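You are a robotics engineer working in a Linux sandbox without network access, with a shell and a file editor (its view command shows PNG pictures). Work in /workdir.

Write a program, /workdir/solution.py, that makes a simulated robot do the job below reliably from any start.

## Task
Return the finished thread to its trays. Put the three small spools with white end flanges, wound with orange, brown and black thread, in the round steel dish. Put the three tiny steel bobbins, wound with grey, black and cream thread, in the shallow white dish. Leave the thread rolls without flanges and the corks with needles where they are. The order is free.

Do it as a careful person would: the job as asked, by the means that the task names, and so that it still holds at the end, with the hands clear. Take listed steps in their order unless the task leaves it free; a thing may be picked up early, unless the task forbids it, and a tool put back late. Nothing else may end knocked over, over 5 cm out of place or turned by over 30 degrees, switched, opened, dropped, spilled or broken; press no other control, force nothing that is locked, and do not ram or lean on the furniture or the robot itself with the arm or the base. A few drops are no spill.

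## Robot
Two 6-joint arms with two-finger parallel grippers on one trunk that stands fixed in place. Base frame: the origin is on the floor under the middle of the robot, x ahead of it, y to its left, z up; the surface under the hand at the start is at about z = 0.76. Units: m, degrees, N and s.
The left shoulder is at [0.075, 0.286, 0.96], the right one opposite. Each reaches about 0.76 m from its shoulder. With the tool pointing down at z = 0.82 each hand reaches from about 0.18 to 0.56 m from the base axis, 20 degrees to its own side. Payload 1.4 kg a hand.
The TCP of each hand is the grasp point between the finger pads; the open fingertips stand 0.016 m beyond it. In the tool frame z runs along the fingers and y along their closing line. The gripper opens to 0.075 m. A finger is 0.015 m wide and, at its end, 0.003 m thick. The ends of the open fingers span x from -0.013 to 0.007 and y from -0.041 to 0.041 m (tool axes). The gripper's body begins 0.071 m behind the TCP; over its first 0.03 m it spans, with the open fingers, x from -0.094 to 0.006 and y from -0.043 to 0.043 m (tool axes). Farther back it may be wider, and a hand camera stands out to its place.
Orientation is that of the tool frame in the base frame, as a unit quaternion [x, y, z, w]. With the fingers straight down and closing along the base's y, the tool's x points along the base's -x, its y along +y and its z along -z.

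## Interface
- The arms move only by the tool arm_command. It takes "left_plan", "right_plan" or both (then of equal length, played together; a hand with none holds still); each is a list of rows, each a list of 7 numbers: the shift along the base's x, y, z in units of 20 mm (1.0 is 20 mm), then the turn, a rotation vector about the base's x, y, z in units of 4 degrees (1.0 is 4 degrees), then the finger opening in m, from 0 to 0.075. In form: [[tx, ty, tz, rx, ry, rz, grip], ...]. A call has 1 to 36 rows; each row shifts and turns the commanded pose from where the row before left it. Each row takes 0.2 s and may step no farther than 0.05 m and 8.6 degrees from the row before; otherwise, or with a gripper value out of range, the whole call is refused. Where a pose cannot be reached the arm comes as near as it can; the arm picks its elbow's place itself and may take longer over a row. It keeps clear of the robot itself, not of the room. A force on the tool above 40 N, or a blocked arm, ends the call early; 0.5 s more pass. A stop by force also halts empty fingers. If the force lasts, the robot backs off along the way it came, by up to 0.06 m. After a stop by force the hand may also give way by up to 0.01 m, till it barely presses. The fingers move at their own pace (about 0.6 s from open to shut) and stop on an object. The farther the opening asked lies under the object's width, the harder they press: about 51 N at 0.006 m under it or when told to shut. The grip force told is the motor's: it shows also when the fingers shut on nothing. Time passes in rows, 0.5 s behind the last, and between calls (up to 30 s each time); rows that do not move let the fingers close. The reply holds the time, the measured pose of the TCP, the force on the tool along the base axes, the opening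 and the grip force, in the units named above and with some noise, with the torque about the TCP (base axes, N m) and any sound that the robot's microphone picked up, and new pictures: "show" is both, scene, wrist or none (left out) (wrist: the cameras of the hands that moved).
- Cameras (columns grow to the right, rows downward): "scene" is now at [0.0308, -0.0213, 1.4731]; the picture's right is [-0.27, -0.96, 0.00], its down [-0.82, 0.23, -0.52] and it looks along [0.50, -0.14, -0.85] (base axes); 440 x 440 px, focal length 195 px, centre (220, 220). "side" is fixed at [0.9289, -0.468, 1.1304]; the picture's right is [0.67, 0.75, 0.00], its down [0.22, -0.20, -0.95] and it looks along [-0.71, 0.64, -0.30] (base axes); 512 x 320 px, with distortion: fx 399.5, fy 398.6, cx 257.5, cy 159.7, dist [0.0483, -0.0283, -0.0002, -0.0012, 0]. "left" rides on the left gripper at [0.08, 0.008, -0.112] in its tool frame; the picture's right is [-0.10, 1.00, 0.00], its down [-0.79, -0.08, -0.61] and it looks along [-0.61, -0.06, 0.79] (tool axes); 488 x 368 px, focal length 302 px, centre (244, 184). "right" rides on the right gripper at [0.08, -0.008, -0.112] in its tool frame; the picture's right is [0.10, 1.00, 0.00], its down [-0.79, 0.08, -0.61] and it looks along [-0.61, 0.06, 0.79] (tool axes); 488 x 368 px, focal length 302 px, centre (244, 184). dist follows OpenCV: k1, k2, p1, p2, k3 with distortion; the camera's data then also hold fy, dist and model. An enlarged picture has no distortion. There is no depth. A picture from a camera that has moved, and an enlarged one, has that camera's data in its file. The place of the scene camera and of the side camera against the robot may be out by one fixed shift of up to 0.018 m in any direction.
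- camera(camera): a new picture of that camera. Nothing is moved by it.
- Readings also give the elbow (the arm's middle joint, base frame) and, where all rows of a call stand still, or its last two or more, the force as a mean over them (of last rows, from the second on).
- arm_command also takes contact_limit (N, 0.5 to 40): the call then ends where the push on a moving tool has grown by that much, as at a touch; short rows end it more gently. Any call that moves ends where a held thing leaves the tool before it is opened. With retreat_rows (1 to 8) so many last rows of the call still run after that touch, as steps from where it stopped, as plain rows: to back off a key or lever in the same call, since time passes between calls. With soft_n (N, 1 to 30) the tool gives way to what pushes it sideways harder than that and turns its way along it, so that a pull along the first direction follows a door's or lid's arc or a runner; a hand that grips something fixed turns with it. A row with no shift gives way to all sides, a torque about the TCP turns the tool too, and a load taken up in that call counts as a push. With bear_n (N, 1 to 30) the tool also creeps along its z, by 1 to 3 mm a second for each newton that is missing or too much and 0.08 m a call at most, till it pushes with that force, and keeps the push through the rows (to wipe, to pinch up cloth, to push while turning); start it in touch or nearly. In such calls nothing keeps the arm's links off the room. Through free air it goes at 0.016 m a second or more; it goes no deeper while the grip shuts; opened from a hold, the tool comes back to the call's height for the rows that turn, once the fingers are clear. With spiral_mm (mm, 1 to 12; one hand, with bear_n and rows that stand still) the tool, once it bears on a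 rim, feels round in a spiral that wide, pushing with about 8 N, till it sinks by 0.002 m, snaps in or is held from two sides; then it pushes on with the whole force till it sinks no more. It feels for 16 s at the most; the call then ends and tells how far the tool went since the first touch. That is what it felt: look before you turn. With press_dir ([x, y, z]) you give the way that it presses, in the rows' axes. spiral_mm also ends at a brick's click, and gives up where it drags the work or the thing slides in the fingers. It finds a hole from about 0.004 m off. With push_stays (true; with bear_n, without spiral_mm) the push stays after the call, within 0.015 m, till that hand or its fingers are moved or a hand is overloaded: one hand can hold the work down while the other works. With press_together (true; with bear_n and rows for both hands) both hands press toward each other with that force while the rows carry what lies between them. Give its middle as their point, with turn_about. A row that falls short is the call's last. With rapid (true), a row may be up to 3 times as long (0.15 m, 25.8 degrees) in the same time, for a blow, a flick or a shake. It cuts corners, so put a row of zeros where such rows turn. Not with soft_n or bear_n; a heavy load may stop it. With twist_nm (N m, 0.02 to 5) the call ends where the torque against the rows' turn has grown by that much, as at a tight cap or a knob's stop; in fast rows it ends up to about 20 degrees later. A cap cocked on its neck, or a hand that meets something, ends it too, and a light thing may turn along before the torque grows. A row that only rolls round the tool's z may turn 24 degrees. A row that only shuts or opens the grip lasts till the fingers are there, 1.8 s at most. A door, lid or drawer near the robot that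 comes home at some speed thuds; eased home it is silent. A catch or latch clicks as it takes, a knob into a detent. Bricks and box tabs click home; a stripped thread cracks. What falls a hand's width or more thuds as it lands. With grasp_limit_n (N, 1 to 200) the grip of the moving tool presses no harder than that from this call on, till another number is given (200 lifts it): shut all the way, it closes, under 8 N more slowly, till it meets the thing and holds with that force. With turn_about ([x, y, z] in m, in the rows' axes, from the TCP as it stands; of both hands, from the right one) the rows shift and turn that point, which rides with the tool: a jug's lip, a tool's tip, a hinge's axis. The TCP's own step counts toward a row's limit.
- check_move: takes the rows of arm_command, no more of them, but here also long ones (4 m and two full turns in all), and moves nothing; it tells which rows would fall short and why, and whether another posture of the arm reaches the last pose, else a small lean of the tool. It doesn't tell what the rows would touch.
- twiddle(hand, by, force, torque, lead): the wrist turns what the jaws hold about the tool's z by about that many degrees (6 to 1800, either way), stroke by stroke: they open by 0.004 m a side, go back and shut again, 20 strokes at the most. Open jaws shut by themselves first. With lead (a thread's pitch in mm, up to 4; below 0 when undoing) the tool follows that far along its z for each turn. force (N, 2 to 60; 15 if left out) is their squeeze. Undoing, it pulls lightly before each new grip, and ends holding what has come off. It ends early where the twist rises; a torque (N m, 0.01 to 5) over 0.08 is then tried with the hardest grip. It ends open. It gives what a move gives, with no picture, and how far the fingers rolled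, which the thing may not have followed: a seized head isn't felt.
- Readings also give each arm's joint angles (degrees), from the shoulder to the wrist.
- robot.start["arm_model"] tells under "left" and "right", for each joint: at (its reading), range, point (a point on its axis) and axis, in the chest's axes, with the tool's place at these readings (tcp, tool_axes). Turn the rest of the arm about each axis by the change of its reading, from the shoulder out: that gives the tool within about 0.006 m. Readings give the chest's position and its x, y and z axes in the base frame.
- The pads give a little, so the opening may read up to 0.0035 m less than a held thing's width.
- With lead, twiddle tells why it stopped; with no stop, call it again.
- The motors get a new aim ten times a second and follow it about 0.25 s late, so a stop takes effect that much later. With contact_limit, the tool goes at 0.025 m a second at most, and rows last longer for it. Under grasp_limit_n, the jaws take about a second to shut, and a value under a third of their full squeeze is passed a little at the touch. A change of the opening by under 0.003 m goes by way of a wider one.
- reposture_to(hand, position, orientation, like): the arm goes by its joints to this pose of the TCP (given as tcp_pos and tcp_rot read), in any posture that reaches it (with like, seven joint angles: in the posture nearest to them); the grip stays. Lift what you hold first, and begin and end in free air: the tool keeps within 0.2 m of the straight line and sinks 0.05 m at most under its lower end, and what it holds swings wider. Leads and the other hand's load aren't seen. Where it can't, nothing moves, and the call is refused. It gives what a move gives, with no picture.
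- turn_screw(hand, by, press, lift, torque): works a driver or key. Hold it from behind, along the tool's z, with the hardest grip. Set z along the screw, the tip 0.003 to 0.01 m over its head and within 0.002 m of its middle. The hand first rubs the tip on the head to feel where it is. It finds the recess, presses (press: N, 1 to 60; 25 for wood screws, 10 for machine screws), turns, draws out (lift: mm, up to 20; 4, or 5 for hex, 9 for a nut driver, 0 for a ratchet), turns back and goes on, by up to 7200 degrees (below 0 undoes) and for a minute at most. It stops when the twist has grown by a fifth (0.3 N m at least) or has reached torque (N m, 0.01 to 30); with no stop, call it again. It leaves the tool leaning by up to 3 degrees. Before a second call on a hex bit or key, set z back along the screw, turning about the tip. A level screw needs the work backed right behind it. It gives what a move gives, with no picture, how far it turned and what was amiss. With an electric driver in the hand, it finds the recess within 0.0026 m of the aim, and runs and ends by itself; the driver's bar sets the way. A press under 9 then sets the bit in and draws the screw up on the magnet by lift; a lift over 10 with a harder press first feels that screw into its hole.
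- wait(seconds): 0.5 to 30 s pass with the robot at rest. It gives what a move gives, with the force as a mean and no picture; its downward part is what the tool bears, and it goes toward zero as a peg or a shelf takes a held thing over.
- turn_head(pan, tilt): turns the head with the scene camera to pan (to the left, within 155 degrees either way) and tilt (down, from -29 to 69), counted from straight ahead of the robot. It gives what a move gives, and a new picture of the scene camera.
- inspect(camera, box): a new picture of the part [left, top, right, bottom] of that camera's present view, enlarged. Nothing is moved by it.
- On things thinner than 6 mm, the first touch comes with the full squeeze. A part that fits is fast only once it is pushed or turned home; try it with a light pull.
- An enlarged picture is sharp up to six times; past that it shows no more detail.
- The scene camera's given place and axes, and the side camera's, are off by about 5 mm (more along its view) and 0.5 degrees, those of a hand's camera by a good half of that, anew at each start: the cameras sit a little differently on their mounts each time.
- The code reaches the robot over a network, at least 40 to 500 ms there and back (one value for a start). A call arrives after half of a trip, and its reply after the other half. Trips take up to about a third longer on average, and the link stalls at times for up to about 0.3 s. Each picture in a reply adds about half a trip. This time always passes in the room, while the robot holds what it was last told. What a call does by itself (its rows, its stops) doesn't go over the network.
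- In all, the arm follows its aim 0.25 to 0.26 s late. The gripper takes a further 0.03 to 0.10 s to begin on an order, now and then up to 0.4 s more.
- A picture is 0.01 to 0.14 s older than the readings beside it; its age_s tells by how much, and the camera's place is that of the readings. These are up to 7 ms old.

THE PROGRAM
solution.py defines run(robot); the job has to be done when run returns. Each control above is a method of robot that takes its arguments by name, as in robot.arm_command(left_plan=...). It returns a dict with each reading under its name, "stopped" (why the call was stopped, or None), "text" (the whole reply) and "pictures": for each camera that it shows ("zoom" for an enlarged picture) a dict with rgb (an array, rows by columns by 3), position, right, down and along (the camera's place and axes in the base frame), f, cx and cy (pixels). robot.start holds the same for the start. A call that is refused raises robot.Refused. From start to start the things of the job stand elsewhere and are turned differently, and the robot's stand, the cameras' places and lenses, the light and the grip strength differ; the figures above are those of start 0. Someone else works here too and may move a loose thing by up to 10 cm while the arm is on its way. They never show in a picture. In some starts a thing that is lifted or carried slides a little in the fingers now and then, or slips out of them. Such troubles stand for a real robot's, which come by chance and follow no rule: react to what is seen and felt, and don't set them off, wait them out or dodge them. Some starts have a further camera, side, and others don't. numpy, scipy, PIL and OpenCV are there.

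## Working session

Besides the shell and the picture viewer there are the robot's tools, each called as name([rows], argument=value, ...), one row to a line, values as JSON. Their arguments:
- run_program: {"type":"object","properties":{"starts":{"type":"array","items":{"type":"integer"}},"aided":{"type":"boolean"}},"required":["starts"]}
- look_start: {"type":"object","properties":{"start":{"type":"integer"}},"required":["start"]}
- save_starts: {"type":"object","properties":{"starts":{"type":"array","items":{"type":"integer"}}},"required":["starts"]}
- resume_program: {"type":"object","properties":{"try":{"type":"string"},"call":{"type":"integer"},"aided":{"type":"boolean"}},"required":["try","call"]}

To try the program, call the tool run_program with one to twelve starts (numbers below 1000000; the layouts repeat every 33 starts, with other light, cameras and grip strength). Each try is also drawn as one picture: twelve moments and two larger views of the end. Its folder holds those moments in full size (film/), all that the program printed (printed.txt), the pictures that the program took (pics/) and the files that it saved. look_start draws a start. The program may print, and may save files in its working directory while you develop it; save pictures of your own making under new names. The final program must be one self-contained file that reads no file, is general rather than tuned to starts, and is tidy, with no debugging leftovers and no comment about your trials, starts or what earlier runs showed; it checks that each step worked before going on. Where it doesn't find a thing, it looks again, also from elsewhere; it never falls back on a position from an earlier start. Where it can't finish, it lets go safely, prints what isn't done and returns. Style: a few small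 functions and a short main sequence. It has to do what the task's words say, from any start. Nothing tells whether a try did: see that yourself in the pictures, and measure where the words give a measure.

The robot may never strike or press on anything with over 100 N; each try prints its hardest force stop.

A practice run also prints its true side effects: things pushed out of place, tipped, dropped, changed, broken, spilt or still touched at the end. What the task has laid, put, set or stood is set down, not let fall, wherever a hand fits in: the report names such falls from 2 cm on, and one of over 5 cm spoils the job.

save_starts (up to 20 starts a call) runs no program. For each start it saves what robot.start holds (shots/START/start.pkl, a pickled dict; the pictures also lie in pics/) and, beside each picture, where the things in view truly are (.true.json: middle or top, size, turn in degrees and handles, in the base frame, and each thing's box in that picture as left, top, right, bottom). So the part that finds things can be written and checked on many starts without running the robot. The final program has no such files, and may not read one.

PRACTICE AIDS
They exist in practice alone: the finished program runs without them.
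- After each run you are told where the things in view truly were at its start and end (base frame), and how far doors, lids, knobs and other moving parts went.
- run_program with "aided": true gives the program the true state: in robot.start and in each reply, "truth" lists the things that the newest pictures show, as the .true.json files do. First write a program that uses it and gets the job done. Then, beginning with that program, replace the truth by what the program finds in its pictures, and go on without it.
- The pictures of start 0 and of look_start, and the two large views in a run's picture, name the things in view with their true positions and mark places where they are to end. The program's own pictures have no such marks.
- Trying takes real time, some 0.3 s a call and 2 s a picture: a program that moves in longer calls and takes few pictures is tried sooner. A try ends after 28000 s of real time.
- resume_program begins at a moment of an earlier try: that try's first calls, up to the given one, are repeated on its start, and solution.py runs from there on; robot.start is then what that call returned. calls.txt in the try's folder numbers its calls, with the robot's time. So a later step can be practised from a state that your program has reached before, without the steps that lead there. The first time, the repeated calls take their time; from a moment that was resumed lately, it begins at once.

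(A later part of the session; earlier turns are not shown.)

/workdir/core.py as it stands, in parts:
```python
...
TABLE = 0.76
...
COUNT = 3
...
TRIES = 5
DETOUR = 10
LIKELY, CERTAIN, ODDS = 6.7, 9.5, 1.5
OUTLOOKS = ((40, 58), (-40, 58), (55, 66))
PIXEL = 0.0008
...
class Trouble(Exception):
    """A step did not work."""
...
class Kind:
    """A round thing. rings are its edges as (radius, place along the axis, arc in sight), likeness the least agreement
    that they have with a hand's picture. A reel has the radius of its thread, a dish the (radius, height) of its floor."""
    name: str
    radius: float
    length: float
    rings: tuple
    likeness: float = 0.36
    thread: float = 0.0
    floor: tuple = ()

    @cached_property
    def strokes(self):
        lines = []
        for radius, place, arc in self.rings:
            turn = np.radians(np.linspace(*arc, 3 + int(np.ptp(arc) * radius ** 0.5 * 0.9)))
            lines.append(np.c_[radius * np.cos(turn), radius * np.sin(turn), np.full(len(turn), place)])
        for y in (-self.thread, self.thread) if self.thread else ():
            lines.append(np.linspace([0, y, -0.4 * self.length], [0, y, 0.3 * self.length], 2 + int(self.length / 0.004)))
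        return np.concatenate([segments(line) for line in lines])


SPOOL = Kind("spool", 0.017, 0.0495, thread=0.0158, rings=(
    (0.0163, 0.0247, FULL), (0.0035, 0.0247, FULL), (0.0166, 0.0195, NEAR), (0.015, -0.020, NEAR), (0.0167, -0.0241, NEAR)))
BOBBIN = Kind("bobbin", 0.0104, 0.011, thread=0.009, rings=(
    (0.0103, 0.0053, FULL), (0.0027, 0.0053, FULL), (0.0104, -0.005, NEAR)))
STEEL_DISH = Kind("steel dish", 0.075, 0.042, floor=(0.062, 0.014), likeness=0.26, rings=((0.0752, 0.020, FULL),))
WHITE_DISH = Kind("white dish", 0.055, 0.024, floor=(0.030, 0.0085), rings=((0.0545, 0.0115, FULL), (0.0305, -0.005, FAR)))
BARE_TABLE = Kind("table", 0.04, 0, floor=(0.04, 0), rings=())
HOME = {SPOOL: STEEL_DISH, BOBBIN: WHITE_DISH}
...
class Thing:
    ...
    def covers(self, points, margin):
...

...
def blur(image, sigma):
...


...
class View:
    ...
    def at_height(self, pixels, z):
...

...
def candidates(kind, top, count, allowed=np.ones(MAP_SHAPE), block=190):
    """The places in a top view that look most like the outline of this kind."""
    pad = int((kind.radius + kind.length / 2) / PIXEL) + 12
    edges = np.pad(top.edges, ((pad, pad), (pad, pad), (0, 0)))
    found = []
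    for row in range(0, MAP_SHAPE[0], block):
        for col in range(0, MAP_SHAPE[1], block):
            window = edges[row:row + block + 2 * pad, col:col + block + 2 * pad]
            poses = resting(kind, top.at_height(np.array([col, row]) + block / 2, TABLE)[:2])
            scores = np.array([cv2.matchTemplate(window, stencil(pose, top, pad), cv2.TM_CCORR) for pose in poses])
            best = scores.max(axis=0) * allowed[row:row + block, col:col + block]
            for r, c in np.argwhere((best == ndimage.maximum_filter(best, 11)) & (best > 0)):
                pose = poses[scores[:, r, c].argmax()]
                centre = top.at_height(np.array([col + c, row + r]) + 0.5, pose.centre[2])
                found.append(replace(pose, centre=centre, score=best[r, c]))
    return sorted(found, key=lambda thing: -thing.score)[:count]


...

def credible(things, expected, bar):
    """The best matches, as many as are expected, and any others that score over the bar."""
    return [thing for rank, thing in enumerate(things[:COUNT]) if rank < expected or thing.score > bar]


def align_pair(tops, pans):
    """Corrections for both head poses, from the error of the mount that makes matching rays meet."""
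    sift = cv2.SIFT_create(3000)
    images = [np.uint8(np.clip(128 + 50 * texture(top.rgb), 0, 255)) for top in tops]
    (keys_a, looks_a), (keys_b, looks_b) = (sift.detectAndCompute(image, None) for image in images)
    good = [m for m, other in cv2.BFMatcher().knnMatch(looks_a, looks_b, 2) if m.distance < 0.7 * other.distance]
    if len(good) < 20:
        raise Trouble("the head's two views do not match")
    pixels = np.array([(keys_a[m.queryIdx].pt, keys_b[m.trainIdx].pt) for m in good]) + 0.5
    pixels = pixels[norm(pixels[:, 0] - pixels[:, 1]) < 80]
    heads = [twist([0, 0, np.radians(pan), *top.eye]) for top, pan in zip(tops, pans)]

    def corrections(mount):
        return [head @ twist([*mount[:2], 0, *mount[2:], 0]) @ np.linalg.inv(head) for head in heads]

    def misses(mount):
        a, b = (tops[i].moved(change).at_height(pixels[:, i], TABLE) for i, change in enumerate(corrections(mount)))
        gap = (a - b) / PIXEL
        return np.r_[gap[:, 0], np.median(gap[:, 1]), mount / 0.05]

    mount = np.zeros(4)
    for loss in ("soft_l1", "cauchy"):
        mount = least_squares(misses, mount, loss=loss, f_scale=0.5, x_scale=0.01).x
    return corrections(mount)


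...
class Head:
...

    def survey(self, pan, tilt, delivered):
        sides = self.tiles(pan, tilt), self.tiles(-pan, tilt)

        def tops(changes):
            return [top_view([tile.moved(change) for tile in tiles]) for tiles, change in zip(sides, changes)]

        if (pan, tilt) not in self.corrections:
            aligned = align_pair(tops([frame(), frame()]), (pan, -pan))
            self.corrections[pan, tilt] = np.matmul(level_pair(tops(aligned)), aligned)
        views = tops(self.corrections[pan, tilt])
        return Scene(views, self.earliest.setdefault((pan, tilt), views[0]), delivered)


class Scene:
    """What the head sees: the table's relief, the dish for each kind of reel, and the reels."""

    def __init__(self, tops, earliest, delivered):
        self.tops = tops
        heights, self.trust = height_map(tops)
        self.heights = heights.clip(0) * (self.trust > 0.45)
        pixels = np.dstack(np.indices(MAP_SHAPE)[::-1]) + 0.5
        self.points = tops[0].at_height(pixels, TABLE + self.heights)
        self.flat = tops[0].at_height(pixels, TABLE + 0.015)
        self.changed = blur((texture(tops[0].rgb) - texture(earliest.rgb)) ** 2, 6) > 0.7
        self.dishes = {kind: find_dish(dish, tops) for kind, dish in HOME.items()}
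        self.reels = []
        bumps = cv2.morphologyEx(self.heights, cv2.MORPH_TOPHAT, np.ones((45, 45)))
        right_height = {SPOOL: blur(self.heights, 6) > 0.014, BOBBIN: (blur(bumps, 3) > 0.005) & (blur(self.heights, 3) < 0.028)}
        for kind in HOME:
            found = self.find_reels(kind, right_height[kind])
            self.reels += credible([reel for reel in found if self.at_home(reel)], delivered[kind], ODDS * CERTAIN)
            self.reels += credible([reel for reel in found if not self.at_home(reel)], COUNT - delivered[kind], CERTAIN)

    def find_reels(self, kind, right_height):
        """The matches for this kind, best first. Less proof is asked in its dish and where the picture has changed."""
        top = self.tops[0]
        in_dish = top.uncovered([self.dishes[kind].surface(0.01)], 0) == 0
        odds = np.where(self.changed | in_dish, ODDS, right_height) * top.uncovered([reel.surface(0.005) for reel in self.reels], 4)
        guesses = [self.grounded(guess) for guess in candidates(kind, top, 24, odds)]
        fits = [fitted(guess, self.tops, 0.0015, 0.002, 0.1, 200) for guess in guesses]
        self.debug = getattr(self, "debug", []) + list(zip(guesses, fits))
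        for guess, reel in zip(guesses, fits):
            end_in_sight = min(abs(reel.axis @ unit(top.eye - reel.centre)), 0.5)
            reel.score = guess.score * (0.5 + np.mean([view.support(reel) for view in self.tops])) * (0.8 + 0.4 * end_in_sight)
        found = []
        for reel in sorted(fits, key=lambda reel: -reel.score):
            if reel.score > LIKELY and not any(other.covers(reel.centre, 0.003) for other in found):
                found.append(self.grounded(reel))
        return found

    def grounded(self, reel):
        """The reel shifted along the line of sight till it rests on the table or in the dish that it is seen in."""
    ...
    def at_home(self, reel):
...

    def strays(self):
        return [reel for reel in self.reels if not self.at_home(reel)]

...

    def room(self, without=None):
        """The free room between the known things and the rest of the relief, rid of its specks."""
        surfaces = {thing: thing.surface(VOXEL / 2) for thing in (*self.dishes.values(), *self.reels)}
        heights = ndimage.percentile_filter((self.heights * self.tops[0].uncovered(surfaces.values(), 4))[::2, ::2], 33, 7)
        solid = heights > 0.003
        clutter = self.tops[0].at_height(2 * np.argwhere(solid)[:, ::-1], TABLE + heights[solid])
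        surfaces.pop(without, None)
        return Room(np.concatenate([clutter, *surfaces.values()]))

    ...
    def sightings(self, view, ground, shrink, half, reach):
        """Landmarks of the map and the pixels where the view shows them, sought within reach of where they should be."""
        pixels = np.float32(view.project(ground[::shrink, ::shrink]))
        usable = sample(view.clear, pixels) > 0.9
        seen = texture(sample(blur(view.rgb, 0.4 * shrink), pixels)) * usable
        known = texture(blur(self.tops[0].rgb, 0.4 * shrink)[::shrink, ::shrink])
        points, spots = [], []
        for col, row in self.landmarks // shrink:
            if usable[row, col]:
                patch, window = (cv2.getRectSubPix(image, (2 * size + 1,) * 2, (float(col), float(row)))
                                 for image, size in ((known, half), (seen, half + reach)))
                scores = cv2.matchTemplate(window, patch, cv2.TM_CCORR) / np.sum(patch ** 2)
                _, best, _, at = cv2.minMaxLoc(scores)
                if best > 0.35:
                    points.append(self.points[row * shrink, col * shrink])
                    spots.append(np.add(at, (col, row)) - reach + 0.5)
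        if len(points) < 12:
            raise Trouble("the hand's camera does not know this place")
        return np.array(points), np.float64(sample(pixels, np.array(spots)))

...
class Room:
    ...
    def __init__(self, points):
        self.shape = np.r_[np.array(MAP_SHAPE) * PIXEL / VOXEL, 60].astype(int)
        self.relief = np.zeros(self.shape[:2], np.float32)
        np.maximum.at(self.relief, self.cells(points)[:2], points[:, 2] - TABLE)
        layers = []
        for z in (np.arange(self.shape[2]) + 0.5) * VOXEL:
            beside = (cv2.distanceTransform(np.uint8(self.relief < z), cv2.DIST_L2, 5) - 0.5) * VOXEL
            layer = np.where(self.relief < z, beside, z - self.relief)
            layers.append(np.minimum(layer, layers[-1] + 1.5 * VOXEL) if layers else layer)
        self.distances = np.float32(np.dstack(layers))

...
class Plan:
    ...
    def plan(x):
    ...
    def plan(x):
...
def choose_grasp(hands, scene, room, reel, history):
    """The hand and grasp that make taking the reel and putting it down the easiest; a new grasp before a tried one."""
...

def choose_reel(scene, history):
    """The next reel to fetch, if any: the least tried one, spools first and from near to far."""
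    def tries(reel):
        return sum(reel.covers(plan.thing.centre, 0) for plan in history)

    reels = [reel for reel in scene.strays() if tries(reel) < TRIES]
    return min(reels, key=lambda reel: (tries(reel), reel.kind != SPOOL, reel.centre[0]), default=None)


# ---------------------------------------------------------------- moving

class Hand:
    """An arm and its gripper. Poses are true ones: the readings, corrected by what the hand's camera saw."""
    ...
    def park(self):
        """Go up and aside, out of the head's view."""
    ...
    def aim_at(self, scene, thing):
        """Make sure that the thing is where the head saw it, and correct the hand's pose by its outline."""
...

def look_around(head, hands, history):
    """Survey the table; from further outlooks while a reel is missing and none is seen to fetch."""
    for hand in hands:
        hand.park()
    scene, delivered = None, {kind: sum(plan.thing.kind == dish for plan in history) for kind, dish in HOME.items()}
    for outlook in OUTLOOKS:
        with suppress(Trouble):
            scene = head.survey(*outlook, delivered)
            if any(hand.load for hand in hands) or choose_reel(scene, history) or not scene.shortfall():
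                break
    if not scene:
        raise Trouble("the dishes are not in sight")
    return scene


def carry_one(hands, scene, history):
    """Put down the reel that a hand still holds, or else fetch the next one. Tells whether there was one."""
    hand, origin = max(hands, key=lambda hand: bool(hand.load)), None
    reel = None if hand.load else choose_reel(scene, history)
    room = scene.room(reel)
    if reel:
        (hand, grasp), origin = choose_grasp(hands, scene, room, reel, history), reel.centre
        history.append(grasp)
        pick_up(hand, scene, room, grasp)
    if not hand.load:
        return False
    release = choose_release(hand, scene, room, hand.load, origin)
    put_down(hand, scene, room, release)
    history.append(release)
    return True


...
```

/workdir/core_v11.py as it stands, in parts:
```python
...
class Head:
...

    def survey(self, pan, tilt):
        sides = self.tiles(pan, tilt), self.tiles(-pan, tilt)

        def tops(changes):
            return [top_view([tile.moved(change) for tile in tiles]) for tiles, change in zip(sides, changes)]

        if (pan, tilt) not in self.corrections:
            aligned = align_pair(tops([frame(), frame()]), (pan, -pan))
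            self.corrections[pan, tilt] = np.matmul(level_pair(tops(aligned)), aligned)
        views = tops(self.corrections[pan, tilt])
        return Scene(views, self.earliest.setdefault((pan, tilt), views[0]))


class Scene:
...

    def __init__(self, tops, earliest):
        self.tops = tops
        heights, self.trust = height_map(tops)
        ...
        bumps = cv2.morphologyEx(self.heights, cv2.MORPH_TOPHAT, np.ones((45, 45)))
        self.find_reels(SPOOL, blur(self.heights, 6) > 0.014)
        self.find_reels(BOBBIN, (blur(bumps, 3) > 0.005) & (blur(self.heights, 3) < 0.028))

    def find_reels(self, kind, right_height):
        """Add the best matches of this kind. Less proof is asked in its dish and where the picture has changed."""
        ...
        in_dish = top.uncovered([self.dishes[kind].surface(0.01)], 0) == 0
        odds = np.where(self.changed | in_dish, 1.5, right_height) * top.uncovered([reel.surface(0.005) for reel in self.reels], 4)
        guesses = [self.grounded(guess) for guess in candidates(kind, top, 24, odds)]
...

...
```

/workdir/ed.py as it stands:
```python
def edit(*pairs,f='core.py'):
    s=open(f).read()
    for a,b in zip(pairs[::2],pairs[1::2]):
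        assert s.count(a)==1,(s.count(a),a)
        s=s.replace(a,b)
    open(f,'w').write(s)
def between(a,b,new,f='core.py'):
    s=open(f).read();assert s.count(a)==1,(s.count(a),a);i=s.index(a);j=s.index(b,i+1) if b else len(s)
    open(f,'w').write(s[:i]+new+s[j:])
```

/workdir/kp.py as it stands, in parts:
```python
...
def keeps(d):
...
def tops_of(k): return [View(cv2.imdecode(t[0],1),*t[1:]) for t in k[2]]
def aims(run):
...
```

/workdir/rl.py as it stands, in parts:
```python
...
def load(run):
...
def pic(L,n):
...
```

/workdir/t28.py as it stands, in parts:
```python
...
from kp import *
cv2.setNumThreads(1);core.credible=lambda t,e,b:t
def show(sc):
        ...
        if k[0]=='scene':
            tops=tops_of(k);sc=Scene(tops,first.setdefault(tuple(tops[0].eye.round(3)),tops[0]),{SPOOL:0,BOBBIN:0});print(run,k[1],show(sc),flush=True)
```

```bash
cd /workdir && python - <<'E'
from ed import *
edit('''    def survey(self, pan, tilt, delivered):''','''    def survey(self, pan, tilt):''',
'''views[0]), delivered)''','''views[0]))''',
'''earliest, delivered):''','''earliest):''',
'''LIKELY, CERTAIN, ODDS = 6.7, 9.5, 1.5''','''FAINT, LIKELY, CERTAIN = 5.3, 6.7, 9.5''',
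'''self.changed | in_dish, ODDS,''','''self.changed | in_dish, 1.5,''',
'''"""The matches for this kind, best first. Less''','''"""Add the matches for this kind. Less''',
'''        found = []
        for reel in sorted(fits, key=lambda reel: -reel.score):
            if reel.score > LIKELY and not any(other.covers(reel.centre, 0.003) for other in found):
                found.append(self.grounded(reel))
        return found
''','''        found = self.matches[kind] = []
        for reel in sorted(fits, key=lambda reel: -reel.score):
            if not any(other.covers(reel.centre, 0.003) for other in found):
                found.append(self.grounded(reel))
        self.reels += [reel for reel in found if reel.score > LIKELY]
''',
'''        self.reels = []
''','''        self.matches, self.reels = {}, []
''',
'''for thing in (*self.dishes.values(), *self.reels)}''','''for thing in (*self.dishes.values(), *self.reels, without) if thing}''',
'''0.0495, thread=0.0158, rings''','''0.0495, likeness=0.34, thread=0.0158, rings''',
'''0.011, thread=0.009, rings''','''0.011, likeness=0.42, thread=0.009, rings''',
'''0.042, floor=(0.062, 0.014), likeness=0.26, rings''','''0.042, likeness=0.26, floor=(0.062, 0.014), rings''',
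'''0.024, floor=(0.030, 0.0085), rings=((0.0545''','''0.024, likeness=0.36, floor=(0.030, 0.0085), rings=(
    (0.0545''',
'''likeness: float = 0.36''','''likeness: float = 0.0''',
)
between('        right_height = {','    def find_reels','''        self.find_reels(SPOOL, blur(self.heights, 6) > 0.014)
        self.find_reels(BOBBIN, (blur(bumps, 3) > 0.005) & (blur(self.heights, 3) < 0.028))

''')
between('def credible(','def align_pair','')
between('    def strays(self)','    def room(','''    def count(self, kind):
        return sum(reel.kind == kind and self.at_home(reel) for reel in self.reels)

    def strays(self, kind):
        return [reel for reel in self.matches[kind] if not self.at_home(reel)]

    def shortfall(self):
        """What is not done yet, in words."""
        few = [f"only {self.count(kind)} of {COUNT} {kind.name}s are seen in the {dish.name}"
               for kind, dish in HOME.items() if self.count(kind) < COUNT]
        left = [f"a {kind.name} lies outside its dish" for kind in HOME for reel in self.strays(kind) if reel.score > CERTAIN]
        return "; ".join(few + left)

''')
between('def choose_reel(','''

# ---------------------------------------------------------------- moving''','''def delivered(kind, history):
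    return sum(plan.thing.kind == HOME[kind] for plan in history)


def choose_reel(scene, history):
    """The next reel to fetch, if any: the least tried one, spools first and from near to far.
    A match needs the more proof, the fuller its set is by the deliveries and by what is seen in the dish."""
    def tries(reel):
        return sum(reel.covers(plan.thing.centre, 0) for plan in history)

    def proof(reel):
        return reel.score - 0.5 * tries(reel)

    reels = []
    for kind in HOME:
        for rank, reel in enumerate(sorted(scene.strays(kind), key=proof, reverse=True)):
            doubts = sum(rank + count >= COUNT for count in (delivered(kind, history), scene.count(kind)))
            if proof(reel) > (FAINT, LIKELY, CERTAIN)[doubts] and tries(reel) < TRIES:
                reels.append(reel)
    return min(reels, key=lambda reel: (reel.score < LIKELY, tries(reel), reel.kind != SPOOL, reel.centre[0]), default=None)
''')
between('def look_around(','def carry_one','''def look_around(head, hands, history):
    """Survey the table; from further outlooks while a reel is missing and none is clearly seen to fetch."""
    def promise(scene):
        reel = choose_reel(scene, history)
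        return reel.score if reel else not scene.shortfall()

    for hand in hands:
        hand.park()
    scenes, all_delivered = [], all(delivered(kind, history) >= COUNT for kind in HOME)
    for outlook in OUTLOOKS:
        with suppress(Trouble):
            scenes.append(scene := head.survey(*outlook))
            if any(hand.load for hand in hands) or promise(scene) > LIKELY or all_delivered and not scene.shortfall():
                return scene
    if not scenes:
        raise Trouble("the dishes are not in sight")
    return max(scenes, key=promise)


''')
edit('(55, 66))','(55, 66), (-55, 66))')
E
sed -i 's/,{SPOOL:0,BOBBIN:0})/)/; s/;core.credible=lambda t,e,b:t//' t28.py
python --version
cat > t40.py <<'E'
from kp import *
import resource
class R: pass
d,L=load('011_start11');r=R();r.start=pic(L,0);hands=[Hand(r,h) for h in('left','right')]
m=lambda s:print(s,resource.getrusage(0).ru_maxrss/1024,round(time.process_time(),1))
m('init');k=next(keeps(d));sc=Scene(tops_of(k),tops_of(k)[0]);m('scene');reel=choose_reel(sc,[]);room=sc.room(reel);m('room');h,g=choose_grasp(hands,sc,room,reel,[]);m('grasp');print(g,sc.shortfall())
for n,k,h,t in aims('011_start11'):
    h.sticky=False;h.aim_at(sc,t);m('aim %s %s %s'%(t.kind.name,h.offset*1e3,h.skew.as_rotvec(degrees=True)))
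    if n>36:break
E
python t40.py; cat core.py harness.py > solution.py
```

```text
Python 3.13.15
init 157.90234375 1.0
scene 255.63671875 8.9
room 333.0078125 9.0
grasp 333.0078125 13.0
Plan(thing=Thing(kind=Kind(name='spool', radius=0.017, length=0.0495, rings=((0.0163, 0.0247, (0, 360)), (0.0035, 0.0247, (0, 360)), (0.0166, 0.0195, (-90, 90)), (0.015, -0.02, (-90, 90)), (0.0167, -0.0241, (-90, 90))), likeness=0.34, thread=0.0158, floor=()), centre=array([ 0.4, -0. ,  0.8]), axis=array([-1. ,  0.1, -0. ]), score=np.float64(15.615431506138226)), pose=array([ 0.4, -0. ,  0.8,  1.4,  0.1, -0.2]), opening=np.float64(0.066055805647505), cost=np.float64(4.078438162292196)) only 0 of 3 spools are seen in the steel dish; only 0 of 3 bobbins are seen in the white dish; a spool lies outside its dish; a spool lies outside its dish; a spool lies outside its dish; a bobbin lies outside its dish; a bobbin lies outside its dish; a bobbin lies outside its dish
aim spool [-4.8 -5.5  1.1] [-1.4 -2.4  0.4] 333.0078125 13.8
aim spool [-5.1 -6.  -0.4] [-1.6 -2.1  0.4] 333.0078125 14.5
aim spool [-5.  -6.2 -0.1] [-1.5 -2.2  0.3] 333.0078125 15.2
aim steel dish [-4.4 -1.8  4.3] [-0.6 -2.9  0.2] 333.0078125 16.1
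aim steel dish [-6.5 -2.7  4.8] [-0.4 -3.8  0.2] 333.0078125 17.1
```

```bash
cd /workdir && python - <<'E'
from ed import *
edit('''        self.points = tops[0].at_height(pixels, TABLE + self.heights)
        self.flat = tops[0].at_height(pixels, TABLE + 0.015)
''','''        self.points, self.flat = (np.float32(tops[0].at_height(pixels, TABLE + height)) for height in (self.heights, 0.015))
''',
'''        return np.array(points), np.float64(sample''','''        return np.float64(points), np.float64(sample''',
'''            layer = np.where(self.relief < z, beside, z - self.relief)
''','''            layer = np.float32(np.where(self.relief < z, beside, z - self.relief))
''','''np.float32(np.dstack(layers))''','''np.dstack(layers)''',
'''        few = [f"only {self.count(kind)} of {COUNT} {kind.name}s are seen in the {dish.name}"
               for kind, dish in HOME.items() if self.count(kind) < COUNT]
        left = [f"a {kind.name} lies outside its dish" for kind in HOME for reel in self.strays(kind) if reel.score > CERTAIN]
        return "; ".join(few + left)
''','''        outside = {kind: sum(reel.score > CERTAIN for reel in self.strays(kind)) for kind in HOME}
        return "; ".join(f"{self.count(kind)} of {COUNT} {kind.name}s seen in the {dish.name}, {outside[kind]} outside it"
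                         for kind, dish in HOME.items() if self.count(kind) < COUNT or outside[kind])
''')
E
python t40.py | cut -c1-100; sed -i 's/S\[4:6\]/S[:1]/' t37.py; python t37.py 011_start11 011_start3;  cat core.py harness.py > solution.py
```

```text
init 157.8828125 0.8
scene 228.91796875 8.2
room 229.16796875 8.3
grasp 260.078125 12.3
Plan(thing=Thing(kind=Kind(name='spool', radius=0.017, length=0.0495, rings=((0.0163, 0.0247, (0, 36
aim spool [-4.8 -5.6  1. ] [-1.4 -2.4  0.4] 276.390625 13.0
aim spool [-5.1 -6.  -0.5] [-1.6 -2.1  0.4] 276.390625 13.8
aim spool [-5.  -6.3 -0.1] [-1.5 -2.3  0.3] 276.390625 14.5
aim steel dish [-4.2 -1.8  4.3] [-0.7 -2.8  0.2] 276.515625 15.5
aim steel dish [-6.5 -2.7  4.8] [-0.4 -3.8  0.2] 276.515625 16.5
011_start11 22 spool [379.3  -3.8 777. ] [-1.   0.1 -0. ] dish [451.8 130.2 781. ] spot [300.  80. 760.] 53.7566
   l [-96.  -9. -13.] op 66 cost 4.5 str 0.0 cl 5.4 | [-18. -34.] [61. -7. -2.] cost 0.4 str 0.0 cl 9.0
   l [-10. -16.   0.] op 48 cost 4.2 str 0.0 cl 3.0 | [33. -3.] [ 63. -10.  -3.] cost 0.7 str 0.0 cl 7.0
   l [73.  8.  9.] op 63 cost 7.3 str 0.8 cl 4.6 | [-22. -33.] [57.  7.  1.] cost 0.4 str 0.0 cl 9.0
   r [-75.  -6.  16.] op 69 cost 9.7 str 0.4 cl 3.4 | [-11. -40.] [ 72. -11. -24.] cost 1.1 str 0.0 cl 7.4
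   r [ -6. -13. -12.] op 52 cost 5.2 str 0.1 cl 1.0 | [-37.  -5.] [-40.  19.  -6.] cost 1.1 str 0.0 cl 7.8
   r [ 83.   8. -12.] op 66 cost 4.1 str 0.0 cl 5.4 | [-37. -20.] [ 31.   7. -26.] cost 0.8 str 0.0 cl 9.0
   r [ 82.   8. -11.] op 66 cost 4.2 str 0.0 cl 5.4 | [-38. -20.] [ 32.   8. -25.] cost 0.8 str 0.0 cl 9.0
011_start3 22 spool [282.1  48.9 777. ] [-1.   0.2 -0. ] dish [353.8 184.3 781.1] spot [410.   0. 760.] 39.0
   l [-99.   0.   1.] op 66 cost 1.8 str 0.0 cl 9.0 | [-36. -18.] [27.  0.  0.] cost 0.3 str 0.0 cl 9.0
   l [-20. -10.  -3.] op 57 cost 3.4 str 0.0 cl 5.0 | [32.  6.] [6. 4. 3.] cost 0.7 str 0.0 cl 11.8
   l [70. -2. 14.] op 65 cost 4.8 str 0.1 cl 6.2 | [-24. -31.] [50. -1. -0.] cost 0.4 str 0.0 cl 9.0
   r [-21. -10.  -3.] op 57 cost 3.5 str 0.0 cl 5.0 | [-37.   3.] [-27.  19.  -1.] cost 1.0 str 0.0 cl 9.0
   r [-16.  -8.  -3.] op 56 cost 3.7 str 0.0 cl 3.0 | [-38.   4.] [-26.  17.  -6.] cost 1.0 str 0.1 cl 9.0
   r [80.  0. -0.] op 65 cost 1.8 str 0.0 cl 9.0 | [-28. -33.] [ 50.   1. -23.] cost 0.6 str 0.0 cl 9.0
   r [81. -0. -1.] op 64 cost 1.9 str 0.0 cl 9.0 | [-22. -36.] [ 57.   0. -23.] cost 0.7 str 0.0 cl 9.0
```

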